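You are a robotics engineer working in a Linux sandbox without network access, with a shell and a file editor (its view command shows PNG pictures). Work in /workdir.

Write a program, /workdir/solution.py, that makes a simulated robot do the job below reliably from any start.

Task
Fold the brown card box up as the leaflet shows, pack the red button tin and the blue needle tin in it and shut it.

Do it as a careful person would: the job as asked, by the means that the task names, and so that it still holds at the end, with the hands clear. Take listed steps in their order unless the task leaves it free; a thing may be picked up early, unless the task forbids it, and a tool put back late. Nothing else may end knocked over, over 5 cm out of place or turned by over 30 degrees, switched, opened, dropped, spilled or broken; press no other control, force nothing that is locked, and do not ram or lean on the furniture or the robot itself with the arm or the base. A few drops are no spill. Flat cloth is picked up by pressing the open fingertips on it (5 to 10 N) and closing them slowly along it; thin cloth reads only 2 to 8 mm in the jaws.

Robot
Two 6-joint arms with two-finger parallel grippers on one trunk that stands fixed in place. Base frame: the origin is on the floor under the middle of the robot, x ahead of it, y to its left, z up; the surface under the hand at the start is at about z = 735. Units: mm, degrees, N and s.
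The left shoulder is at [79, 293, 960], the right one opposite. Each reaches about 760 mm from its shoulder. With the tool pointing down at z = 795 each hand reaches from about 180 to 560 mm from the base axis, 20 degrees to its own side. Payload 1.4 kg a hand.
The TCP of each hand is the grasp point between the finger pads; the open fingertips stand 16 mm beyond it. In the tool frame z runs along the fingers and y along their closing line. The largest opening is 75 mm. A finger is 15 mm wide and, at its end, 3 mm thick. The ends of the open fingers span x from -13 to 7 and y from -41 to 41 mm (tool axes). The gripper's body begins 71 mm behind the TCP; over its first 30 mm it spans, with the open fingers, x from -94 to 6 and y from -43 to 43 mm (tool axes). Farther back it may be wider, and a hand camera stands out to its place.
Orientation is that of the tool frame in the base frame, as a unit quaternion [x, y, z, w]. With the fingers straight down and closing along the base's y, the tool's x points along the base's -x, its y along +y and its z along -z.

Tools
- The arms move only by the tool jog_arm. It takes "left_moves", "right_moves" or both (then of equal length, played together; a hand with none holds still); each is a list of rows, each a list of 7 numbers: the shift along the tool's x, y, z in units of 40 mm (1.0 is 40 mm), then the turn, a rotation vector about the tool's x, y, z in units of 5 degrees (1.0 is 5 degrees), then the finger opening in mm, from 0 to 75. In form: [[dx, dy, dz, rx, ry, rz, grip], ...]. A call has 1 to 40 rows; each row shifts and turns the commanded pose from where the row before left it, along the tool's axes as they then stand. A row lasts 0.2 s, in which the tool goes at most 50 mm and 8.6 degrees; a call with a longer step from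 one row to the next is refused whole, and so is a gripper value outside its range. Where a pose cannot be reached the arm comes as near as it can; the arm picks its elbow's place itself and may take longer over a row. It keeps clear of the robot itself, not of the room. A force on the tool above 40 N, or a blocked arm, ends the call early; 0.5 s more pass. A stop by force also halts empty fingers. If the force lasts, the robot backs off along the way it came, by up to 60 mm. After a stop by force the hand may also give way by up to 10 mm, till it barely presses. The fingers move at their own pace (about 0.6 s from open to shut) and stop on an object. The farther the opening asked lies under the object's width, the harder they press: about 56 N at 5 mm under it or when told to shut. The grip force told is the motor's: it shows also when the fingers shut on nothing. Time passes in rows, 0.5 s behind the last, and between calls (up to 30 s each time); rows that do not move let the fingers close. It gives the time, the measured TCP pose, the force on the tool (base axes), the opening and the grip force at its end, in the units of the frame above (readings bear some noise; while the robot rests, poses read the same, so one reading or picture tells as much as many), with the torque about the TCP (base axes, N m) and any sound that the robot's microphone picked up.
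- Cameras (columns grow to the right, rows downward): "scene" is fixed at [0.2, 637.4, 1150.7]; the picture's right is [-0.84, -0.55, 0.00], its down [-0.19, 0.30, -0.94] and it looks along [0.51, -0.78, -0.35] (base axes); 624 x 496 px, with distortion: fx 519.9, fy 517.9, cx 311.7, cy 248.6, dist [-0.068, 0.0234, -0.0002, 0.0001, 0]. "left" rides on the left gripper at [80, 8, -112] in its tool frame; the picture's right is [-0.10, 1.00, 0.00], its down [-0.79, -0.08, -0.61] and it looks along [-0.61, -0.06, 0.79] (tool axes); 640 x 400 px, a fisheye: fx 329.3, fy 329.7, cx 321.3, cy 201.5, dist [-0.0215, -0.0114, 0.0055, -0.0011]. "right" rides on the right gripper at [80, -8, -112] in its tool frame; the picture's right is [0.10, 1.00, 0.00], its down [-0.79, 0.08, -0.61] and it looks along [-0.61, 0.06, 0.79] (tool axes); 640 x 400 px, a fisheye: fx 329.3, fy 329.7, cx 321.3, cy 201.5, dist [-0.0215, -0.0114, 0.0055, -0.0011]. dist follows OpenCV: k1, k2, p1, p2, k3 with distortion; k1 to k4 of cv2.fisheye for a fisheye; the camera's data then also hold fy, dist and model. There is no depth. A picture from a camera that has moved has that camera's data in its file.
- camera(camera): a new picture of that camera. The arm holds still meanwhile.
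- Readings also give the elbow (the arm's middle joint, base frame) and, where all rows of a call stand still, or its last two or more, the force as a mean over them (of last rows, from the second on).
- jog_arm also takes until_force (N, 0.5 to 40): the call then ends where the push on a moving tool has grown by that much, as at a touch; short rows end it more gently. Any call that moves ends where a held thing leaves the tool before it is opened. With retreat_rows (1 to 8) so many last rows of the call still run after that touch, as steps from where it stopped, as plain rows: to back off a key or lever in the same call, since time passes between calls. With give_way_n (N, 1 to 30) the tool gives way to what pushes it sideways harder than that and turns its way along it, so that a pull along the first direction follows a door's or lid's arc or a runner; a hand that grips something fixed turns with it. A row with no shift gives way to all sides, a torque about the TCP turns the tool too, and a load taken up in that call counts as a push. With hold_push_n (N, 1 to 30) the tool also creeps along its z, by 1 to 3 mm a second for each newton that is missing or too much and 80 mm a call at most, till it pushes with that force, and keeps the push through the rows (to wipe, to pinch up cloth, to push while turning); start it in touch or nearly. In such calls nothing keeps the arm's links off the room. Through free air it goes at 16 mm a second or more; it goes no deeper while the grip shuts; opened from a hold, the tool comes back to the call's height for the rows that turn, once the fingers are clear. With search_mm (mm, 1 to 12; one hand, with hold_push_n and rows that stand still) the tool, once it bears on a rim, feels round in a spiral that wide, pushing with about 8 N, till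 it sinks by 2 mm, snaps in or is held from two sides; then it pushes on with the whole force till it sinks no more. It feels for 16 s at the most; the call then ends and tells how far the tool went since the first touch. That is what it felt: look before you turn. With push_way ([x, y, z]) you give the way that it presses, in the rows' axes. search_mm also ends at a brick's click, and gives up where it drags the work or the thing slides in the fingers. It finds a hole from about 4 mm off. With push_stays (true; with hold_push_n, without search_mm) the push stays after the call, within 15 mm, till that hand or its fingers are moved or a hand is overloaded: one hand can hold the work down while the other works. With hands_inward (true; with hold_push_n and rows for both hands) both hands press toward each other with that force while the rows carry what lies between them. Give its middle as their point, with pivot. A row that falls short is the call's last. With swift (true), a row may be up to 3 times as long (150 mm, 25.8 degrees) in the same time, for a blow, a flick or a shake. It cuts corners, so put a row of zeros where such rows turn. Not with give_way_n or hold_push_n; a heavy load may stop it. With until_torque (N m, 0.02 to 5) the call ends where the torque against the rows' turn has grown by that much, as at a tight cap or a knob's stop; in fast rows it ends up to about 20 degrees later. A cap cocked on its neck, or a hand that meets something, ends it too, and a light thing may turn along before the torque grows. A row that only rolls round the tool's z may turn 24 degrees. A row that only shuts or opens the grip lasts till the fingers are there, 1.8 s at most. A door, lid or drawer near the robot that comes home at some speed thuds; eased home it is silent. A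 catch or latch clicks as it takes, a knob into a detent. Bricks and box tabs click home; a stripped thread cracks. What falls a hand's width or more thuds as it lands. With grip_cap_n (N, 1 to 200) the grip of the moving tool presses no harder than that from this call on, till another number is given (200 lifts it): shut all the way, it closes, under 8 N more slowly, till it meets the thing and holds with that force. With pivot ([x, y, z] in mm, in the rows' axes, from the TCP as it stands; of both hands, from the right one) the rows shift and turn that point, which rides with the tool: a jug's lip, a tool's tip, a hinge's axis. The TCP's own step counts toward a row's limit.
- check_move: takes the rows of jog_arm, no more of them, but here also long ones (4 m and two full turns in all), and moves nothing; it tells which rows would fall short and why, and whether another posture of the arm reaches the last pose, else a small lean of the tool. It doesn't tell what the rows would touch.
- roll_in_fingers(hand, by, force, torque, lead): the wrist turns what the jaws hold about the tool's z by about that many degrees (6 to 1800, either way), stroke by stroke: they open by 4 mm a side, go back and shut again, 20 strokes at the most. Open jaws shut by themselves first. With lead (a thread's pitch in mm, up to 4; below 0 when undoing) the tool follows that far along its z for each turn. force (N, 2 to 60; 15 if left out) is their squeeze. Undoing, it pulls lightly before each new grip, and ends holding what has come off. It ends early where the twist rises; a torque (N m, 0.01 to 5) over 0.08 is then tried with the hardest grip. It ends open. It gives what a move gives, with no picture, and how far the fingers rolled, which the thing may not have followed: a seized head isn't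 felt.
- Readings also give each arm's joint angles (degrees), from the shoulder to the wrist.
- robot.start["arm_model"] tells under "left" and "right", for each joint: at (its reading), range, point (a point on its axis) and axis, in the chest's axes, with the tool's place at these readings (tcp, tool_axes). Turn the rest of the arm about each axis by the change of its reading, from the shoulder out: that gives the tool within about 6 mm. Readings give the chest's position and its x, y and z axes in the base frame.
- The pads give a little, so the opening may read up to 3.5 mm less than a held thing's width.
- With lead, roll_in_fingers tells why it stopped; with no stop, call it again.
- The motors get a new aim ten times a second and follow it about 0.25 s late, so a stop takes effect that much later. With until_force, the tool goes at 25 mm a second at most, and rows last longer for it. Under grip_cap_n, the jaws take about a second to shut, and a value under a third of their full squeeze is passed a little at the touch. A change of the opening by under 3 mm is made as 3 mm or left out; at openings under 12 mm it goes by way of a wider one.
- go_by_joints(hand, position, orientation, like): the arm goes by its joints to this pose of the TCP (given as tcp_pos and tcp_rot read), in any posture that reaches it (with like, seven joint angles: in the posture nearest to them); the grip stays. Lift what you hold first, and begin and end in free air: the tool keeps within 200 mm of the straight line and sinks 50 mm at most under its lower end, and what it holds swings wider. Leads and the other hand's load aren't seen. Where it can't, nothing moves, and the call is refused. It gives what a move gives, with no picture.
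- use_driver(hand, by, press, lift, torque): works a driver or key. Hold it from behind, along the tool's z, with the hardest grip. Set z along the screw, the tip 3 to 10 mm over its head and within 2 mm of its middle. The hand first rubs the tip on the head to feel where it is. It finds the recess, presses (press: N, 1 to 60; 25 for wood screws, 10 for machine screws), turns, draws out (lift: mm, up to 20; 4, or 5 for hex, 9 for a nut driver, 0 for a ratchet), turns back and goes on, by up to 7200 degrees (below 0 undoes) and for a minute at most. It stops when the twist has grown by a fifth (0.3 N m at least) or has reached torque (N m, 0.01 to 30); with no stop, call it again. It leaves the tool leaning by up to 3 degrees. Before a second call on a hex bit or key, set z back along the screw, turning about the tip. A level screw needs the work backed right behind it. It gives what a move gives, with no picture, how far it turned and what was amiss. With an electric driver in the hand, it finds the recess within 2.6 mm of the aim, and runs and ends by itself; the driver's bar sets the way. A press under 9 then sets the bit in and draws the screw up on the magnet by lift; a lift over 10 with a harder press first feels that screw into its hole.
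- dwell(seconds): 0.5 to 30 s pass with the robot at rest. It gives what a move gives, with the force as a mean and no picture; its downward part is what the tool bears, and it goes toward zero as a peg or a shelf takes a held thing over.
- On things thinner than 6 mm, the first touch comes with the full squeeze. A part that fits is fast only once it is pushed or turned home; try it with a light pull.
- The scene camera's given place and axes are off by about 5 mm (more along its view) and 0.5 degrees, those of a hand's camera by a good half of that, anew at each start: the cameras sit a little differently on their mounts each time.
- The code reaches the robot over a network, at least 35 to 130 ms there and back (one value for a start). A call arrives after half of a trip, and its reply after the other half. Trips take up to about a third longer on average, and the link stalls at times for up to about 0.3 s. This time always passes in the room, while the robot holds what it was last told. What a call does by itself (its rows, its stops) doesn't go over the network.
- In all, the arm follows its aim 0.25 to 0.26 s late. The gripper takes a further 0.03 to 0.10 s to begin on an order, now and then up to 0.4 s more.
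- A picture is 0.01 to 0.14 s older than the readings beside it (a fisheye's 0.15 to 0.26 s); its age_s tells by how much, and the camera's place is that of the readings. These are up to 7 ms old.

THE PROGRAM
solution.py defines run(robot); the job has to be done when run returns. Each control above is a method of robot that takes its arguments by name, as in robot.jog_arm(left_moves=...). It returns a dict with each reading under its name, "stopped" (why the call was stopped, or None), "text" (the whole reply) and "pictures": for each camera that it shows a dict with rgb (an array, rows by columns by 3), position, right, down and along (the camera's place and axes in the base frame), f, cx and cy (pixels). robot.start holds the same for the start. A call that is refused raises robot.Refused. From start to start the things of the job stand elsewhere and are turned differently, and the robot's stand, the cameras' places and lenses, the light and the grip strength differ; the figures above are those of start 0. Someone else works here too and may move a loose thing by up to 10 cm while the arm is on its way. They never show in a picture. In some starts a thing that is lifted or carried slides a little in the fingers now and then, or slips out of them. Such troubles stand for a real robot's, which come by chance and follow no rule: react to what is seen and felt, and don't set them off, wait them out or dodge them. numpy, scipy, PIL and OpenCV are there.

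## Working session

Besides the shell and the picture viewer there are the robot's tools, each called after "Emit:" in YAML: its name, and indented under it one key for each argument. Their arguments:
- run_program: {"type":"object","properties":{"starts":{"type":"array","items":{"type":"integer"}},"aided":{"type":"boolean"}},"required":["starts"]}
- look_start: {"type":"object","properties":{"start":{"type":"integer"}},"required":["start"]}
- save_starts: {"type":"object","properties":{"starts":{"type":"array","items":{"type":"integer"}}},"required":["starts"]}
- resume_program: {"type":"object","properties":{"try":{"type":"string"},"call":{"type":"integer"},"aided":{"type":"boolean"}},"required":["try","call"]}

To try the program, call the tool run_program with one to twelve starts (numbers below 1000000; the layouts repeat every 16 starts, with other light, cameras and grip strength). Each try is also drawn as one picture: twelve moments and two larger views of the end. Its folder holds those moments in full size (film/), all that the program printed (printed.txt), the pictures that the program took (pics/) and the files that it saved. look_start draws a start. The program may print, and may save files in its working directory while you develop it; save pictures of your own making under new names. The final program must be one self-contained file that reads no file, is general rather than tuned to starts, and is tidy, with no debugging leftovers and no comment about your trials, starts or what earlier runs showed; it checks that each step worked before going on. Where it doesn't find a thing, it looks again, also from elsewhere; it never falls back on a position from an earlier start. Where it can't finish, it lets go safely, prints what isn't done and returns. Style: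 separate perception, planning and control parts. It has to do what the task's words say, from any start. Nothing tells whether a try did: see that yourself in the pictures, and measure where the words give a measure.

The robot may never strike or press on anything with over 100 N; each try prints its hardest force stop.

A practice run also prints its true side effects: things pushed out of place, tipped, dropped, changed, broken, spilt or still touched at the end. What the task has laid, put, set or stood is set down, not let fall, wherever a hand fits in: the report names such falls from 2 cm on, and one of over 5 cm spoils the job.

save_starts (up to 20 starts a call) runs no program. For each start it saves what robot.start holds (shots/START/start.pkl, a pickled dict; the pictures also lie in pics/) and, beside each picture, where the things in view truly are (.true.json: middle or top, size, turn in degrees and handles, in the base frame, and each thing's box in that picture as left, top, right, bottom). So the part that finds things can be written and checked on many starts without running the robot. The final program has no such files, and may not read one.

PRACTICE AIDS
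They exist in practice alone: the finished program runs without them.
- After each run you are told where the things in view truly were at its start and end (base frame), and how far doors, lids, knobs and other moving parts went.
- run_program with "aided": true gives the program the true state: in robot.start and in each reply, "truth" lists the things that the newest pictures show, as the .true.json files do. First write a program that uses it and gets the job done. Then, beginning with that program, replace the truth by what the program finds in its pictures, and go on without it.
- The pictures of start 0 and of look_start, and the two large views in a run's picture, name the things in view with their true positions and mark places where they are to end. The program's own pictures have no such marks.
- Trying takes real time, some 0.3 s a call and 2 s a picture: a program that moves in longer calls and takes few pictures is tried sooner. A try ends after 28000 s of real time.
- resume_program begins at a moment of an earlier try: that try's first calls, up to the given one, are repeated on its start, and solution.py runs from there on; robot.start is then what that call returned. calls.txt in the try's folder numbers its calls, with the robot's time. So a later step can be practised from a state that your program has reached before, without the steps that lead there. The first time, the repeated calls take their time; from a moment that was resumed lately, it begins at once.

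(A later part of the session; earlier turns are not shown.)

```bash
cd /workdir; ls; ls dev; wc -l dev/*.py; cat dev/mk.sh dev/out.sh 2>/dev/null; cat mk.sh out.sh 2>/dev/null
```

```text
dev
mk.sh
out.sh
pics
runs
shots
solution.py
start0
tools_geo.py
v
a_geom.py
all.py
b_box.py
base0.py
c_see.py
cal.pkl
d_cal.py
dbg.py
f_ctl.py
mont.py
pre.py
rect.npy
rect0.py
rig0.py
t1.py
t2.py
t3.py
t4.py
t5.py
t6.py
t7.py
t_kin.py
  148 dev/a_geom.py
    1 dev/all.py
  103 dev/b_box.py
   32 dev/base0.py
  236 dev/c_see.py
   75 dev/d_cal.py
   29 dev/dbg.py
  125 dev/f_ctl.py
   13 dev/mont.py
   56 dev/pre.py
   34 dev/rect0.py
   46 dev/rig0.py
   21 dev/t1.py
   18 dev/t2.py
   22 dev/t3.py
   24 dev/t4.py
   12 dev/t5.py
   19 dev/t6.py
   14 dev/t7.py
   10 dev/t_kin.py
 1038 total
cd /workdir; cat dev/a_geom.py dev/b_box.py dev/c_see.py dev/d_cal.py dev/rig0.py dev/dbg.py dev/f_ctl.py dev/pre.py - > solution.py
cd /workdir; d=$(ls -d runs/* | tail -1); echo $d; cat $d/out.txt;  ls $d/pics/*.png | xargs -n1 basename | tr '\n' ' '
```

```bash
cd /workdir/dev; cat a_geom.py b_box.py
```

```text
import cv2
import numpy as np
from scipy.optimize import least_squares
from scipy.spatial.transform import Rotation

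# ---------------------------------------------------------------------------
# Geometry: poses are 4 x 4 matrices, lengths are mm, angles are degrees.
# ---------------------------------------------------------------------------

HANDS = ("left", "right")
SIGN = {"left": 1, "right": -1}
OTHER = {"left": "right", "right": "left"}
EX, EY, EZ = np.eye(3)


def vec(*values):
    return np.array(values, float)


def unit(v):
    v = np.asarray(v, float)
    return v / np.maximum(np.linalg.norm(v, axis=-1, keepdims=True), 1e-9)


def sin(angle):
    return np.sin(np.radians(angle))


def cos(angle):
    return np.cos(np.radians(angle))


def atan2(y, x):
    return np.degrees(np.arctan2(y, x))


def wrap(angle, period=360.0):
    return (angle + period / 2) % period - period / 2


def turn(rotvec):
    return cv2.Rodrigues(np.radians(np.asarray(rotvec, float)))[0]


def turn_of(matrix):
    return np.degrees(Rotation.from_matrix(matrix[:3, :3]).as_rotvec())


def pose(place=(0, 0, 0), axes=None):
    result = np.eye(4)
    result[:3, 3] = place
    if axes is not None:
        result[:3, :3] = axes
    return result


def inverse(frame):
    return pose(-frame[:3, :3].T @ frame[:3, 3], frame[:3, :3].T)


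def apply(frame, points):
    return np.asarray(points, float) @ frame[:3, :3].T + frame[:3, 3]


def about(point, rotvec):
    """The motion that turns about a line through the point."""
    axes = turn(rotvec)
    return pose(point - axes @ point, axes)


def gap(a, b):
    """Shift and turn that lead from pose a to pose b, in the outer axes."""
    return b[:3, 3] - a[:3, 3], turn_of(b[:3, :3] @ a[:3, :3].T)


def blend(a, b, share):
    shift, rotvec = gap(a, b)
    return pose(a[:3, 3] + share * shift, turn(share * rotvec) @ a[:3, :3])


# ---------------------------------------------------------------------------
# Model of the arms
# ---------------------------------------------------------------------------

ARM_ROOT = {hand: vec(60, 300 * SIGN[hand], 960) for hand in HANDS}
SHOULDER_OUT, UPPER_ARM, FOREARM, FOREARM_BEND, WRIST_LINK = 20.0, 264.0, 252.24, 13.76, 74.0
WRIST_TO_TCP = vec(44, 0, 166.3)
JOINT_LOW = vec(-148, -88, 2, -88, 2, -118)
JOINT_HIGH = vec(173, 118, 175, 88, 178, 118)


def arm_chain(hand, q):
    """Tool pose, and a point on and the direction of each joint's axis."""
    s = SIGN[hand]
    out = vec(cos(q[0]), -s * sin(q[0]), 0)
    across = vec(-out[1], out[0], 0)

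    def ray(elevation):
        return cos(elevation) * out + sin(elevation) * EZ

    shoulder = ARM_ROOT[hand] + SHOULDER_OUT * out
    elbow = shoulder + UPPER_ARM * ray(90 - q[1])
    knuckle = elbow + FOREARM * ray(90 - q[1] - q[2] + FOREARM_BEND)
    pitch = 90 - q[1] - q[2] - q[3]
    link, normal = ray(pitch), ray(pitch + 90)
    wrist = knuckle + WRIST_LINK * link
    axes = np.column_stack([-normal, across, link])
    axes = axes @ turn(-s * (q[4] - 90) * EX) @ turn(-s * q[5] * EZ)
    points = np.array([ARM_ROOT[hand], shoulder, elbow, knuckle, wrist, wrist])
    directions = np.array([-s * EZ, across, across, across, s * normal, -s * axes[:, 2]])
    return pose(wrist + axes @ WRIST_TO_TCP, axes), points, directions


def tool_pose(hand, q):
    return arm_chain(hand, q)[0]


def joints_for(hand, tool):
    """Elbow-up joint angles for a tool pose; the elbow's is negative beyond reach."""
    s = SIGN[hand]
    axes = tool[:3, :3]
    wrist = tool[:3, 3] - axes @ WRIST_TO_TCP - ARM_ROOT[hand]
    heading = atan2(wrist[1], wrist[0])
    out = vec(cos(heading), sin(heading), 0)
    across = vec(-out[1], out[0], 0)
    pitch = wrap(atan2(axes[2, 2], axes[:, 2] @ out) + 60) - 60
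    link = cos(pitch) * out + sin(pitch) * EZ
    normal = -sin(pitch) * out + cos(pitch) * EZ
    reach = wrist - WRIST_LINK * link - SHOULDER_OUT * out
    span = np.linalg.norm(reach)
    cosine = (span**2 - UPPER_ARM**2 - FOREARM**2) / (2 * UPPER_ARM * FOREARM)
    bend = np.degrees(np.arccos(np.clip(cosine, -1, 1)))
    lift = atan2(reach[2], reach @ out) + atan2(FOREARM * sin(bend), UPPER_ARM + FOREARM * cos(bend))
    sway = -np.degrees(np.arcsin(np.clip(axes[:, 2] @ across, -1, 1)))
    rest = (np.column_stack([-normal, across, link]) @ turn(sway * EX)).T @ axes
    q = vec(-s * heading, 90 - lift, bend + FOREARM_BEND, lift - bend - FOREARM_BEND - pitch,
            90 - s * sway, -s * atan2(rest[1, 0], rest[0, 0]))
    if cosine > 1:
        q[2] = UPPER_ARM + FOREARM - span
    return q


def joint_margin(hand, tool):
    """Degrees left to the nearest joint limit or to the stretched elbow."""
    q = joints_for(hand, tool)
    return min((q - JOINT_LOW).min(), (JOINT_HIGH - q).min(), (q[2] - FOREARM_BEND - 10) / 2)


# ---------------------------------------------------------------------------
# Model of the box. Its frame lies in the middle of the floor panel, with x
# toward the lid, y toward the left side and z up.
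# ---------------------------------------------------------------------------

CARD = 3.0
HALF = 76.5
WALL = 49.0
EAR_X = 73.2
LID_X = HALF + WALL
FLAP_X = 268.5
WING_Y = 71.4
TOP_X, INNER_X = -125.7, -132.7


class Panel:
    """A flat piece of the blank; its first edge is the crease to its parent."""

    def __init__(self, parent, outline):
        self.parent = parent
        self.outline = np.array(outline, float)
        a, b = self.outline[:2]
        self.pivot = np.append((a + b) / 2, 0)
        self.outward = np.append(unit([b[1] - a[1], a[0] - b[0]]), 0)
        if self.outward[:2] @ (self.outline.mean(0) - a) < 0:
            self.outward *= -1
        self.axis = np.cross(self.outward, EZ)


def make_panels():
    def both_halves(half):
        return [(half[0][0], -half[0][1])] + half + [(x, -y) for x, y in half[:0:-1]]

    panels = {
        "floor": Panel(None, both_halves([(-HALF, HALF), (HALF, HALF)])),
        "front": Panel("floor", both_halves([(-HALF, 76.0), (TOP_X, 76.0)])),
        "top": Panel("front", both_halves([(TOP_X, 73.5), (INNER_X, 73.5)])),
        "inner": Panel("top", both_halves([(INNER_X, 73.5), (-177.8, 70.5), (-177.8, 59), (-180.7, 56.5),
                                           (-180.7, 25), (-177.8, 22.5)])),
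        "back": Panel("floor", both_halves([(HALF, 76.0), (LID_X, 76.0)])),
        "lid": Panel("back", both_halves([(LID_X, WING_Y), (FLAP_X, WING_Y)])),
        "flap": Panel("lid", both_halves([(FLAP_X, 67), (306, 55)])),
    }
    for hand, s in SIGN.items():
        outlines = {
            "side": ("floor", [(-EAR_X, HALF), (EAR_X, HALF), (EAR_X, 125.5), (-EAR_X, 125.5)]),
            "front ear": (hand + " side", [(-EAR_X, 79.3), (-EAR_X, 123.5), (-112, 123.5), (-132, 113.4),
                                           (-132, 79.3)]),
            "back ear": (hand + " side", [(EAR_X, 79.3), (EAR_X, 123.5), (109, 123.5), (127.5, 113.6),
                                          (127.5, 79.3)]),
            "wing": ("lid", [(131, WING_Y), (259.5, WING_Y), (243.5, 112.4), (175, 112.4), (155, 101.8), (141, 91),
                             (133, 80)]),
        }
        for name, (parent, outline) in outlines.items():
            panels[f"{hand} {name}"] = Panel(parent, [(x, s * y) for x, y in outline])
    return panels


PANELS = make_panels()


def panel_frames(folds):
    """For each panel, the motion from its flat place to its folded place."""
    frames = {"floor": np.eye(4)}
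    for name, panel in PANELS.items():
        if panel.parent:
            frames[name] = frames[panel.parent] @ about(panel.pivot, folds.get(name, 0.0) * panel.axis)
    return frames


# ---------------------------------------------------------------------------
# Perception
# ---------------------------------------------------------------------------


class View:
    """A picture with its lens, and the camera's pose as the robot reads it."""

    def __init__(self, picture):
        self.rgb = np.asarray(picture["rgb"])
        self.fisheye = picture.get("model") == "fisheye"
        self.dist = np.append(picture.get("dist", []), np.zeros(5))[:5]
        self.focal = vec(picture["f"], picture.get("fy", picture["f"]))
        self.centre = vec(picture["cx"], picture["cy"])
        axes = np.column_stack([picture["right"], picture["down"], picture["along"]])
        self.read_pose = pose(picture["position"], Rotation.from_matrix(axes).as_matrix())

    def project(self, camera, points):
        """Pixels of points, for a camera pose given in the points' frame."""
        p = (np.asarray(points, float) - camera[:3, 3]) @ camera[:3, :3]
        k = self.dist
        radius = np.maximum(np.hypot(p[..., 0], p[..., 1]), 1e-9)
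        angle = np.minimum(np.arctan2(radius, p[..., 2]), 1.5)
        if self.fisheye:
            a2 = angle * angle
            size = angle * (1 + a2 * (k[0] + a2 * (k[1] + a2 * (k[2] + a2 * k[3]))))
        else:
            a2 = np.tan(angle) ** 2
            size = np.tan(angle) * (1 + a2 * (k[0] + a2 * (k[1] + a2 * k[4])))
            size = np.where(angle > 0.9, 9.0, size)
        return self.centre + self.focal * p[..., :2] * (size / radius)[..., None]
```

```bash
cd /workdir/dev; cat c_see.py d_cal.py
```

```text
CAMERA_MOUNT = {
    "left": pose((81.7, 9.2, -110.8), Rotation.from_matrix(
        [[-0.0959, -0.7866, -0.6099], [0.9954, -0.0758, -0.0587], [0, -0.6128, 0.7903]]).as_matrix()),
    "right": pose((79.9, -9.3, -110.9), Rotation.from_matrix(
        [[0.0993, -0.7866, -0.6094], [0.9951, 0.0787, 0.0605], [0, -0.6124, 0.7905]]).as_matrix()),
}


def hand_solids(opening):
    """Corner points of convex solids that cover the gripper, in tool axes."""
    finger = vec((4, 0, 16), (-5, 0, 16), (4, 3, 16), (-5, 3, 16), (7, 0, -62), (-62, 0, -62),
                 (7, 32, -62), (-40, 32, -62))
    solids = [(finger + opening / 2 * EY) * (1, s, 1) for s in (1, -1)]
    reach = max(43, opening / 2 + 32)
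    solids.append(vec(*[(x, y, z) for x in (7, -94) for y in (-reach, reach) for z in (-62, -75)]))
    solids.append(vec(*[(x, y, z) for x in (7, -94) for y in (-45, 45) for z in (-75, -230)]))
    return solids


class EdgeMarks:
    """Points along the cut edges and the creases of the blank."""

    def __init__(self, spacing=5.0):
        rows = []
        for index, (name, panel) in enumerate(PANELS.items()):
            corners = panel.outline
            area = cv2.contourArea(corners.astype(np.float32), True)
            edges = [(a, b, np.sign(area), k == 0) for k, (a, b) in enumerate(zip(corners, np.roll(corners, -1, 0)))]
            if name == "floor":
                edges = []
                for s in (1, -1):
                    slot = vec((-71.7, 20.5), (-67, 20.5), (-67, 60), (-71.7, 60)) * (1, s)
                    edges += [(a, b, -s, False) for a, b in zip(slot, np.roll(slot, -1, 0))]
            children = [child for child in PANELS.values() if child.parent == name]
            for a, b, side, crease in edges:
                along = unit(b - a)
                count = max(1, round(np.linalg.norm(b - a) / spacing))
                for share in (np.arange(count) + 0.5) / count:
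                    point = np.append(a + share * (b - a), 0)
                    if not any(abs((point - c.pivot) @ c.outward) < 0.1 for c in children):
                        rows.append([index, crease, *point, *along, 0, side * along[1], -side * along[0], 0])
        rows = np.array(rows)
        self.panel, self.crease = rows[:, 0].astype(int), rows[:, 1] > 0
        self.point, self.along, self.outward = rows[:, 2:5], rows[:, 5:8], rows[:, 8:11]


MARKS = EdgeMarks()


def stacked_frames(folds):
    return np.array(list(panel_frames(folds).values()))


def carry(frames, points, shift=1.0):
    return np.einsum("nij,nj->ni", frames[:, :3, :3], points) + shift * frames[:, :3, 3]


def hidden_by_card(frames, eye, points, margin=2.0):
    """Which points lie behind some panel, seen from the eye."""
    hidden = np.zeros(len(points), bool)
    for frame, panel in zip(frames, PANELS.values()):
        a, b = apply(inverse(frame), eye), apply(inverse(frame), points)
        crosses = (a[2] * b[:, 2] < 0) & (np.abs(b[:, 2]) > 0.3)
        hit = a + (b - a) * (a[2] / np.where(crosses, a[2] - b[:, 2], 1))[:, None]
        low, high = panel.outline.min(0) - margin, panel.outline.max(0) + margin
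        hidden |= crosses & (hit[:, :2] > low).all(1) & (hit[:, :2] < high).all(1)
    return hidden


def sample(image, pixels):
    flat = np.asarray(pixels, np.float32).reshape(len(pixels), -1, 2)
    values = cv2.remap(image, flat[..., 0], flat[..., 1], cv2.INTER_LINEAR)
    return values.reshape(np.shape(pixels)[:-1] + image.shape[2:])


def tint(rgb):
    """Two log ratios of the colour channels, free of brightness."""
    logs = np.log(np.asarray(rgb, np.float32).clip(0) + 4)
    return np.stack([logs[..., 0] - logs[..., 1], logs[..., 1] - logs[..., 2]], -1)


def clear_mask(view, solids, grow=5):
    """Ones where the picture shows the room; the solids are in the camera's frame."""
    height, width = view.rgb.shape[:2]
    blocked = np.ones((height, width), np.uint8)
    blocked[1:-1, 1:-1] = 0
    if view.fisheye:
        rows, columns = np.indices(blocked.shape)
        blocked[np.hypot(columns - view.centre[0], rows - view.centre[1]) > view.focal[0]] = 1
    for solid in solids:
        between = np.linspace(solid[:, None], solid[None], 5).reshape(-1, 3)
        between = between[between[:, 2] > 0.3 * np.linalg.norm(between, axis=1)]
        if len(between) > 2:
            pixels = view.project(np.eye(4), between).astype(np.int32)
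            cv2.fillConvexPoly(blocked, cv2.convexHull(pixels), 1)
    return 1.0 - cv2.dilate(blocked, np.ones((2 * grow + 1,) * 2, np.uint8)).astype(np.float32)


class EdgeSearch:
    """Scores, across each visible edge of the model, where the picture shows that edge."""

    def __init__(self, view, camera, folds, reach):
        self.view = view
        frames = stacked_frames(folds)
        own = frames[MARKS.panel]
        eye = camera[:3, 3]
        sight = unit(eye - carry(own, MARKS.point))
        facing = (own[:, :3, 2] * sight).sum(1)
        flat = MARKS.point + np.outer(np.sign(facing), EZ) * CARD / 2
        bent = np.array([abs(folds.get(name, 0.0)) for name in PANELS])[MARKS.panel]
        inset = np.where(facing > 0, CARD / 2 * np.tan(np.radians(np.minimum(bent, 120)) / 2), 0)
        flat -= MARKS.outward * (MARKS.crease * inset)[:, None]
        points = carry(own, flat)
        outward = carry(own, MARKS.outward, 0)
        pixel = view.project(camera, points)
        along = unit(view.project(camera, points + carry(own, MARKS.along, 0)) - pixel)
        normal = along[:, ::-1] * (1, -1)
        scale = ((view.project(camera, points + outward) - pixel) * normal).sum(1)
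        normal *= np.sign(scale)[:, None]
        far_face = view.project(camera, carry(own, flat * (1, 1, -1)))
        band = np.maximum(((far_face - pixel) * normal).sum(1), 0) * ~MARKS.crease
        keep = (np.abs(facing) > 0.15) & (~MARKS.crease | (bent > 35)) & (sample(view.clear, pixel) > 0.99)
        keep &= ~hidden_by_card(frames, eye, points) & (MARKS.crease | ~self.in_slit(frames, points + 4 * outward, own))
        self.panel, self.flat, self.crease = MARKS.panel[keep], flat[keep], MARKS.crease[keep]
        self.pixel, self.normal = pixel[keep], normal[keep]
        self.offsets = np.arange(-reach, reach + 1.0)
        self.score = np.zeros((keep.sum(), len(self.offsets)))
        if keep.any():
            self.score = self.scores(along[keep], np.minimum(band[keep], 12), reach)
        self.place = self.peaks()

    @staticmethod
    def in_slit(frames, beyond, own):
        """Edges that have a panel lying flush right beside them."""
        flush = np.zeros(len(beyond), bool)
        for frame, panel in zip(frames, PANELS.values()):
            p = apply(inverse(frame), beyond)
            hull = panel.outline
            inside = (p[:, :2] > hull.min(0)).all(1) & (p[:, :2] < hull.max(0)).all(1) & (np.abs(p[:, 2]) < 4)
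            other = np.array([q is not panel for q in PANELS.values()])[MARKS.panel]
            flush |= inside & other & (np.abs(own[:, :3, 2] @ frame[:3, 2]) > 0.95)
        return flush

    def scores(self, along, band, reach):
        """Fits card face, dark cut face and background to the colours at each offset."""
        window = np.arange(-5.0, 18.0)
        steps = np.arange(-reach + window[0], reach + window[-1] + 1)
        line = self.pixel[:, None] + steps[None, :, None] * self.normal[:, None]
        image = self.view.rgb.astype(np.float32)
        colours = np.mean([sample(image, line + k * along[:, None]) for k in (-2, 0, 2)], 0)
        strips = np.lib.stride_tricks.sliding_window_view(colours, len(window), 1)
        face = np.tile(1 / (1 + np.exp(2.2 * window)), (len(band), 1))
        beyond = 1 / (1 + np.exp(2.2 * (band[:, None] - window)))
        weight = (window <= band[:, None] + 5) * np.minimum(1, 3 / np.maximum(band, 1e-3)[:, None] + face + beyond)
        weight /= weight.sum(1, keepdims=True)
        basis = np.stack([face + 0.25 * (1 - face - beyond), beyond], 2)
        weighted = basis * weight[..., None]
        solver = weighted @ np.linalg.inv(basis.transpose(0, 2, 1) @ weighted)
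        fitted = strips @ solver[:, None]
        mean = strips @ weight[:, None, :, None]
        misfit = strips - fitted @ basis.transpose(0, 2, 1)[:, None]
        contrast = vec((1, 1, 1), (6, -6, 0), (0, 3, -3)) / 3

        def power(values):
            return (((contrast @ values) ** 2).sum(2) * weight[:, None]).sum(2)

        gain = np.maximum(power(strips - mean) - 1.5 * power(misfit), 0)
        strength = np.sqrt(gain) / (mean[..., 0].mean(2) + 10)
        off_colour = (((tint(fitted[..., 0]) - self.view.card_tint) / (0.11, 0.22)) ** 2).sum(2)
        clear = sample(self.view.clear, self.pixel[:, None] + self.offsets[None, :, None] * self.normal[:, None])
        self.trust = np.exp(-0.5 * np.maximum(off_colour - 1, 0)) * clear
        return strength

    def peaks(self):
        """Keeps the local maxima of the scores and returns their places to a fraction of a pixel."""
        s = self.score
        if not len(s):
            return s
        before, after = np.roll(s, 1, 1), np.roll(s, -1, 1)
        peak = (s > before) & (s >= after)
        peak[:, [0, -1]] = False
        place = self.offsets + 0.5 * (after - before) / np.maximum(2 * s - before - after, 1e-6) * peak
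        self.score = peak * self.trust * s**2 / (s**2 + 0.07**2) * (s > 0.025)
        return place

    def predict(self, camera, frames):
        pixels = self.view.project(camera, carry(frames[self.panel], self.flat))
        return ((pixels - self.pixel) * self.normal).sum(1)

    def match(self, predicted, blur):
        """The likely offset of each edge near the predicted one, and how sure it is."""
        likely = self.score * np.exp(-0.5 * ((self.place - predicted[:, None]) / blur) ** 2)
        total = likely.sum(1)
        return (likely * self.place).sum(1) / (total + 1e-12), total / (total + 0.25)


def fit_edges(views, scene_for, spread, blurs, start=None):
    """Fits parameters to the edges in some views.

    scene_for(parameters) gives the cameras' poses in the box's frame and the
    folds. The prior is zero with the given spread, the search narrows through
    the blurs (pixels). Returns the parameters, the information that the
    pictures give on them, and each view's search with the sureness of its edges.
    """
    spread = np.asarray(spread, float)
    prior = np.diag(spread**-2) if spread.ndim == 1 else np.linalg.inv(spread)
    x = np.zeros(len(prior)) if start is None else np.array(start, float)

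    def predict(parameters):
        cameras, folds = scene_for(parameters)
        frames = stacked_frames(folds)
        return [s.predict(camera, frames) for s, camera in zip(searches, cameras)]

    for blur in blurs:
        cameras, folds = scene_for(x)
        searches = [EdgeSearch(v, camera, folds, int(3 * blur) + 3) for v, camera in zip(views, cameras)]
        origin, here = x.copy(), predict(x)
        slopes = [np.array(s).T for s in zip(*[[(b - a) / 0.05 for a, b in zip(here, predict(x + 0.05 * d))]
                                               for d in np.eye(len(x))])]
        for _ in range(6):
            information, pull = np.zeros_like(prior), -prior @ x
            for search, base, slope in zip(searches, here, slopes):
                predicted = base + slope @ (x - origin)
                found, search.sure = search.match(predicted, blur)
                search.miss = found - predicted
                weight = search.sure * np.where(search.crease, 0.2, 1) / (1 + 0.4 * blur) ** 2
                information += slope.T @ (slope * weight[:, None])
                pull += slope.T @ (weight * search.miss)
            x = x + np.linalg.solve(information + prior, pull)
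    return x, information, searches


def nudge(six):
    return pose(six[:3], turn(six[3:6]))


TIP_MARKS = vec((6.5, -39.3, 16), (6.5, 39.3, 16))


def find_fingertips(hand, views):
    """Pixels of the open fingers' tips, from views with different backgrounds."""
    view, mount = views[0], CAMERA_MOUNT[hand]
    grey = np.mean([v.rgb.mean(2) / v.rgb[100:250, 180:460].mean() for v in views], 0).astype(np.float32)
    grey = cv2.GaussianBlur(grey, (0, 0), 0.8)
    slope = np.dstack([cv2.Sobel(grey, cv2.CV_32F, 1, 0), cv2.Sobel(grey, cv2.CV_32F, 0, 1)])
    shifts = np.mgrid[-22:22.1:0.25, -22:22.1:0.25].reshape(2, -1).T
    found = []
    for mark, s in zip(TIP_MARKS, (-1, 1)):
        rim = vec((6.5, 42.8, 2), (6.5, 40.6, 16), (6.5, 37.9, 16), (-2, 37.7, 16)) * (1, s, 1)
        corners = view.project(mount, rim)
        total = 0
        for a, b in zip(corners, corners[1:]):
            normal = unit(b - a)[::-1] * (-s, s)
            line = np.linspace(a, b, 10)[1:-1]
            total = total + np.sqrt(np.maximum(sample(slope, line[:, None] + shifts) @ normal, 0)).mean(0)
        found.append(view.project(mount, mark) + shifts[np.argmax(total)])
    return np.array(found)


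class ArmModel:
    """What an arm's readings leave out: its joints' zero errors and its camera's seat."""

    def __init__(self, hand, errors=np.zeros(12)):
        self.hand = hand
        self.errors = errors
        self.mount = nudge(errors[6:]) @ CAMERA_MOUNT[hand]

    def true_pose(self, read):
        return tool_pose(self.hand, joints_for(self.hand, read) + self.errors[:6])

    def read_pose(self, true):
        return tool_pose(self.hand, joints_for(self.hand, true) - self.errors[:6])


def table_pose(x, y, z, yaw):
    return pose((x, y, z), turn(yaw * EZ))


def yaw_of(frame):
    return atan2(frame[1, 0], frame[0, 0])


def calibrate(sightings, fingertips, box):
    """Arm models and the box's pose that explain the sightings of the flat blank.

    A sighting is (hand, read tool pose, tool pose in the box's frame for the
    nominal camera seat, information on the latter).
    """
    spread = np.r_[np.tile([1.5, 1, 1.5, 3, 3, 3, 2.5, 2.5, 2.5, 0.3, 0.3, 0.3], 2), 30, 30, 10, 10]
    noise = np.diag([0.7, 0.7, 0.7, 0.2, 0.2, 0.2]) ** 2
    scales = [np.linalg.cholesky(np.linalg.inv(np.linalg.inv(s[3] + 1e-4 * np.eye(6)) + noise)).T
              for s in sightings]

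    def unpack(x):
        return {h: ArmModel(h, x[12 * k:12 * k + 12]) for k, h in enumerate(HANDS)}, box @ table_pose(*x[24:])

    def misses(x):
        arms, frame = unpack(x)
        out = [x / spread]
        for (hand, read, seen, _), scale in zip(sightings, scales):
            arm = arms[hand]
            error = inverse(frame @ seen) @ arm.true_pose(read) @ nudge(arm.errors[6:])
            out.append(scale @ np.r_[error[:3, 3], turn_of(error)])
        for hand, (view, pixels) in fingertips.items():
            out.append((view.project(arms[hand].mount, TIP_MARKS) - pixels).ravel() / 0.3)
        return np.concatenate(out)

    x = least_squares(misses, np.zeros(len(spread)), loss="soft_l1", f_scale=2, x_scale=spread, ftol=1e-4).x
    return unpack(x)
```

```bash
cd /workdir/dev; cat f_ctl.py pre.py rig0.py dbg.py all.py
```

```text
# ---------------------------------------------------------------------------
# Control
# ---------------------------------------------------------------------------

ROW_TIME = 0.2


def aim(heading, tilt, roll=0.0):
    """Tool axes for fingers that lean from straight down toward a heading."""
    return turn(heading * EZ) @ turn(-tilt * EY) @ np.diag([-1.0, 1, -1]) @ turn(roll * EZ)


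class Arms:
    """Moves both hands along paths of true tool poses in the base frame."""

    def __init__(self, robot):
        self.robot = robot
        self.reading = robot.start
        self.models = {hand: ArmModel(hand) for hand in HANDS}
        self.ordered = {hand: self.read(hand) for hand in HANDS}
        self.grip = {hand: 75.0 for hand in HANDS}

    def read(self, hand):
        axes = Rotation.from_quat(self.reading[hand + "_tcp_rot"]).as_matrix()
        return pose(self.reading[hand + "_tcp_pos"], axes)

    def tool(self, hand):
        return self.models[hand].true_pose(self.read(hand))

    def goal(self, hand):
        return self.models[hand].true_pose(self.ordered[hand])

    def opening(self, hand):
        return self.reading[hand + "_gripper_width"]

    def force(self, hand):
        return vec(*self.reading[hand + "_force"])

    def follow(self, paths, speed=150.0, **options):
        """paths: for each hand, a list of (pose, opening), either of which may be None."""
        steps = {hand: [(self.goal(hand), self.grip[hand])] for hand in paths}
        for k in range(max(len(path) for path in paths.values())):
            legs = {}
            for hand, path in paths.items():
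                start, grip = steps[hand][-1]
                end, new_grip = path[k] if k < len(path) else (None, None)
                legs[hand] = (start, start if end is None else end, grip, grip if new_grip is None else new_grip)
            sizes = [np.linalg.norm(gap(a, b), axis=1) / (speed * ROW_TIME, 8) for a, b, _, _ in legs.values()]
            count = max(1, int(np.ceil(np.max(sizes))))
            for hand, (a, b, grip, new_grip) in legs.items():
                steps[hand] += [(blend(a, b, t), grip + t * (new_grip - grip)) for t in np.arange(1, count + 1) / count]
        for first in range(1, len(steps[hand]), 40):
            self.send({hand: steps[hand][first:first + 40] for hand in paths}, options)
            if self.reading["stopped"]:
                break
        return self.reading["stopped"]

    def send(self, steps, options):
        moves, ordered = {}, dict(self.ordered)
        for hand, path in steps.items():
            rows = moves[hand + "_moves"] = []
            for tool, grip in path:
                target = self.models[hand].read_pose(tool)
                if joint_margin(hand, target) < 0.5:
                    print("MARGIN", hand, joints_for(hand, target))
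                step = inverse(ordered[hand]) @ target
                rows.append([float(v) for v in (*step[:3, 3] / 40, *turn_of(step) / 5, np.clip(grip, 0, 75))])
                ordered[hand] = target
        self.reading = self.robot.jog_arm(**moves, **options)
        for hand, path in steps.items():
            self.ordered[hand] = self.read(hand) if self.reading["stopped"] else ordered[hand]
            self.grip[hand] = path[-1][1]

    def view(self, camera):
        """A new picture, with the parts that the grippers hide marked."""
        view = View(self.robot.camera(camera=camera)["pictures"][camera])
        view.name = camera
        view.pose = view.read_pose
        if camera in HANDS:
            view.read_tool = self.read(camera)
            view.pose = self.tool(camera) @ self.models[camera].mount
        solids = [apply(inverse(view.pose) @ self.tool(hand), solid)
                  for hand in HANDS for solid in hand_solids(self.opening(hand))]
        view.clear = clear_mask(view, solids)
        return view


def survey_poses(hand, box):
    s = SIGN[hand]
    toward = box[:3, 3] - ARM_ROOT[hand]
    heading = atan2(toward[1], toward[0])
    poses = []
    for swing, tilt, roll, distance, x in ((0, 25, 0, 330, 30), (50, 35, 0, 270, 30), (0, 40, -70, 250, 0),
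                                           (-45, 40, -30, 250, -30), (0, 25, 60, 260, 0)):
        axes = aim(heading + s * swing, tilt, s * roll)
        eye = apply(box, (x, 0, 0)) - distance * axes @ unit((-0.4, 0, 0.9))
        poses.append(pose(eye - axes @ CAMERA_MOUNT[hand][:3, 3], axes))
    return [p for p in poses if joint_margin(hand, p) > 2 and p[2, 3] > box[2, 3] + 60]


def survey(arms, box):
    sightings, tips, tints = [], {}, {}
    for hand in HANDS:
        views = []
        for tool in survey_poses(hand, box):
            arms.follow({hand: [(tool, 75), (None, None)], OTHER[hand]: [(PARKED[OTHER[hand]], 75)]}, 220)
            view = arms.view(hand)
            read = inverse(box) @ view.read_tool
            pixels = view.project(read @ CAMERA_MOUNT[hand], np.mgrid[-70:71:10, -70:71:10, 0:1].reshape(3, -1).T)
            view.card_tint = np.median(tint(sample(view.rgb, pixels[sample(view.clear, pixels) > 0.9])), 0)
            x, information, (search,) = fit_edges([view], lambda p: ([read @ nudge(p) @ CAMERA_MOUNT[hand]], {}),
                                                  [8, 8, 8, 4, 4, 4], [14, 8, 4, 2, 1])
            views.append(view)
            if (search.sure > 0.4).mean() > 0.7:
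                sightings.append((hand, view.read_tool, read @ nudge(x), information))
        tips[hand] = views[0], find_fingertips(hand, views)
        tints[hand] = np.median([v.card_tint for v in views], 0)
    arms.models, box = calibrate(sightings, tips, box)
    print(len(sightings), "sightings")
    return box, tints


PARKED = {hand: pose((330, 300 * SIGN[hand], 930), aim(0, 15)) for hand in HANDS}


import pickle, time, os, sys, contextlib, traceback
class Tap:
    """dev wrapper: counts calls, logs pictures with truth"""
    def __init__(s,r,n0=0): s.r=r; s.start=r.start; s.Refused=r.Refused; s.n=n0; s.log=[]; s.last=r.start; s.truth=r.start.get('truth')
    def __getattr__(s,name):
        def f(**kw):
            s.n+=1
            o=getattr(s.r,name)(**kw); s.truth=o.get('truth',s.truth)
            if name=='camera':
                c=kw['camera']; s.log.append(dict(n=s.n,cam=c,pic=o['pictures'][c],truth=o.get('truth'),read={k:v for k,v in s.last.items() if k not in('pictures','truth','text')}))
            elif 'clock' in o:
                s.last=o
                extra=[l for l in o['text'].split('\n') if not l.startswith(('clock','left_','right_','chest','left joints allow','right joints allow'))]
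                if extra: print('   !!',s.n,extra)
            return o
        return f
def mark(name):
    pickle.dump(dict(n=robot.n,B=B,tints=tints,err={h:A.models[h].errors for h in HANDS},ordered=A.ordered,grip=A.grip),open(name+'.pkl','wb')); print('MARK',name,robot.n)
def run(r):
    global A,B,robot,tints
    with open('out.txt','w') as fh, contextlib.redirect_stdout(fh):
        try:
            robot=Tap(r); A=Arms(robot)
            if RESUME:
                st=pickle.load(open('/workdir/runs/'+RESUME+'.pkl','rb'))
                robot.n=st['n'];B=st['B'];tints=st['tints'];A.models={h:ArmModel(h,st['err'][h]) for h in HANDS};A.ordered=st['ordered'];A.grip=st['grip']
            else:
                B,tints=survey(A,true_box(r.start['truth'])); mark('cal'); print([A.models[h].errors for h in HANDS])
            main()
        except Exception: print(traceback.format_exc())
    pickle.dump(robot.log,open('log.pkl','wb')); pickle.dump(MOVES,open('moves.pkl','wb'))
def tip(p,R,off=(0,0,16)): return B@pose(vec(*p)-R@vec(*off),R)
def go(l=None,r=None,lg=None,rg=None,speed=150,say=None,**kw):
    P={}
    for h,t,g in (('left',l,lg),('right',r,rg)):
        if t is not None or g is not None: P[h]=[x if isinstance(x,tuple) else (x,g) for x in (t if isinstance(t,list) else [t])]
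    A.follow(P,speed,**kw)
    MOVES.append((dict(A.ordered),{k:v for k,v in A.reading.items() if k!='text'}))
    if say is not None:
        for h in P:
            T=inverse(B)@A.tool(h);G=inverse(B)@A.goal(h)
            print(h[0],robot.n,'tip',apply(T,say),'err',apply(T,say)-apply(G,say),'F',A.force(h)@B[:3,:3],'w',A.opening(h),brief(robot.truth).split(')')[-1])
def look(c,off=None):
    v=A.view(c); s=''
    if off is not None:
        v.card_tint=tints[c];T=inverse(B)@A.tool(c);f=truth_state(robot.truth)[1]
        x,I,(S,)=fit_edges([v],lambda p:([T@nudge(p)@A.models[c].mount],f),[3,3,3,.4,.4,.4],[8,4,2,1])
        s=f'seen tip {apply(T@nudge(x),off)} model {apply(T,off)} {x[3:]} n={(S.sure>.4).sum()}/{len(S.sure)}'
    print('   >>',robot.n,c,brief(robot.truth),s)
RESUME=None
MOVES=[]
def relook(c):
    global B
    v=A.view(c); v.card_tint=tints[c]; f=truth_state(robot.truth)[1]
    x,I,(S,)=fit_edges([v],lambda p:([inverse(B@table_pose(*p[:4]))@A.tool(c)@nudge(np.r_[0,0,0,p[4:]])@A.models[c].mount],f),[15,15,2,8,.3,.3,.3],[20,14,8,4,2,1])
    B=B@table_pose(x[0],x[1],0,x[3]); print('   relook',robot.n,x[:4],f'n={(S.sure>.4).sum()}/{len(S.sure)}',brief(robot.truth)); return x[2]
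import pickle, time
np.set_printoptions(suppress=True, precision=1, linewidth=200)
def aim(az,tilt,roll=0):
    return turn(az*EZ)@turn(-tilt*EY)@np.diag([-1.,1,-1])@turn(roll*EZ)
SHORT={'front wall':'front','wall top':'top','inner wall':'inner','back wall':'back','lid flap':'flap','left lid wing':'left wing','right lid wing':'right wing'}
def truth_state(tr):
    B=None;f={}
    for t in tr:
        if t['name']=='brown card box': B=(t['centre'],t['yaw']+90,t['tilt'])
        elif 'now' in t: n=t['name'][15:]; f[SHORT.get(n,n)]=t['now']
    return B,f
def brief(tr):
    B,f=truth_state(tr)
    return str(B)+' '+' '.join(f"{''.join(w[0] for w in k.split()) if ' ' in k else k}={v:.0f}" for k,v in sorted(f.items()) if abs(v)>0.5)
class Rig:
    def __init__(s,robot):
        s.r=robot; s.last=robot.start; s.log=[]
        s.cmd={h:s.read(h) for h in HANDS}
        s.grip={h:75. for h in HANDS}
    def read(s,h): return pose(s.last[h+'_tcp_pos'],Rotation.from_quat(s.last[h+'_tcp_rot']).as_matrix())
    def q(s,h): return np.delete(s.last[h+'_joint angles'],2)
    def move(s,tg,step=30,ang=7,grip={},say=True,**kw):
        s.grip.update(grip)
        tg={h:(v if isinstance(v,list) else [v]) for h,v in tg.items()}
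        m=max(len(v) for v in tg.values()); path={h:[s.cmd[h]] for h in tg}
        for k in range(m):
            seg={h:(path[h][-1],v[min(k,len(v)-1)]) for h,v in tg.items()}
            n=max(1,*[int(np.ceil(max(np.linalg.norm(gap(*g)[0])/step,np.linalg.norm(gap(*g)[1])/ang))) for g in seg.values()])
            for h in tg: path[h]+=[blend(*seg[h],(i+1)/n) for i in range(n)]
        rows={}
        for h,p in path.items():
            mg=min(joint_margin(h,x) for x in p[1:])
            if mg<1: print('MARGIN',h,mg,joints_for(h,p[-1]))
            d=[inverse(a)@b for a,b in zip(p,p[1:])]
            rows[h]=[[*map(float,x[:3,3]/40),*map(float,turn_of(x)/5),float(s.grip[h])] for x in d]
        n=len(rows[h])
        for i in range(0,n,40):
            s.last=s.r.jog_arm(**{h+'_moves':rows[h][i:i+40] for h in rows},**kw)
            if s.last['stopped']: break
        for h in tg:
            s.cmd[h]=path[h][-1]
            if say: print(h[0],s.last['clock'],'at',s.read(h)[:3,3],'err',*gap(s.cmd[h],s.read(h)),'F',s.last[h+'_force'],s.last['stopped'] or '')
            if s.last['stopped']: s.cmd[h]=s.read(h)
        return s.last
    def pic(s,c):
        r=s.r.camera(camera=c); s.log.append(dict(cam=c,pic=r['pictures'][c],truth=r.get('truth'),read={k:v for k,v in s.last.items() if k not in('pictures','truth','text')})); return r
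def draw(view,cam,folds,search=None,sc=1):
    im=cv2.resize(view.rgb,None,fx=sc,fy=sc,interpolation=cv2.INTER_CUBIC)
    if hasattr(view,'clear'):
        cs,_=cv2.findContours((view.clear>.5).astype(np.uint8),cv2.RETR_LIST,cv2.CHAIN_APPROX_SIMPLE); cv2.drawContours(im,[(c*sc).astype(np.int32) for c in cs],-1,(0,120,255),1)
    if search is None:
      for F,p in zip(stacked_frames(folds),PANELS.values()):
        o=np.c_[p.outline,np.full(len(p.outline),0)]
        P=np.concatenate([np.linspace(a,b,8) for a,b in zip(o,np.roll(o,-1,0))])
        cv2.polylines(im,[(((view.project(cam,apply(F,P))+.5)*sc-.5)*16).astype(np.int32)],True,(255,0,255),1,cv2.LINE_AA,4)
    else:
        px=view.project(cam,carry(stacked_frames(folds)[search.panel],search.flat))
        for u,s in zip(px,search.sure): cv2.circle(im,tuple((((u+.5)*sc-.5)*16).astype(int)),20,(0,255,255) if s>.4 else (255,0,0),-1,cv2.LINE_AA,4)
    return im
def sheet(ims,cols,sc=1,out='/workdir/v/a.png'):
    h=max(i.shape[0] for i in ims);w=max(i.shape[1] for i in ims)
    W=np.zeros((h*((len(ims)+cols-1)//cols),w*cols,3),np.uint8)
    for k,i in enumerate(ims): W[h*(k//cols):h*(k//cols)+i.shape[0],w*(k%cols):w*(k%cols)+i.shape[1]]=i
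    cv2.imwrite(out,cv2.resize(W[...,::-1],None,fx=sc,fy=sc,interpolation=cv2.INTER_AREA))
def true_box(tr):
    (c,yaw,_),f=truth_state(tr); A=[];Bp=[]
    fr=panel_frames(f)
    for t in tr:
        if 'pivot' in t:
            n=t['name'][15:];n=SHORT.get(n,n);p=PANELS[n]
            if p.parent=='floor' or (n in('top','inner','lid') and max(abs(v) for v in f.values())<1): A.append(p.pivot[:2]);Bp.append(t['pivot'][:2])
    A.append([0,0]);Bp.append(c[:2]);A=np.array(A);Bp=np.array(Bp)
    r=least_squares(lambda x:np.r_[(A@turn(x[2]*EZ)[:2,:2].T+x[:2]-Bp).ravel(),x[2]-yaw],[c[0],c[1],yaw]).x
    return pose([r[0],r[1],736.5],turn(r[2]*EZ))
def read_tool(e,h): return pose(e['read'][h+'_tcp_pos'],Rotation.from_quat(e['read'][h+'_tcp_rot']).as_matrix())
for _f in ['a_geom','b_box','c_see','d_cal','rig0','dbg','f_ctl']: exec(compile(open(f'/workdir/dev/{_f}.py').read(),_f,'exec'))
```

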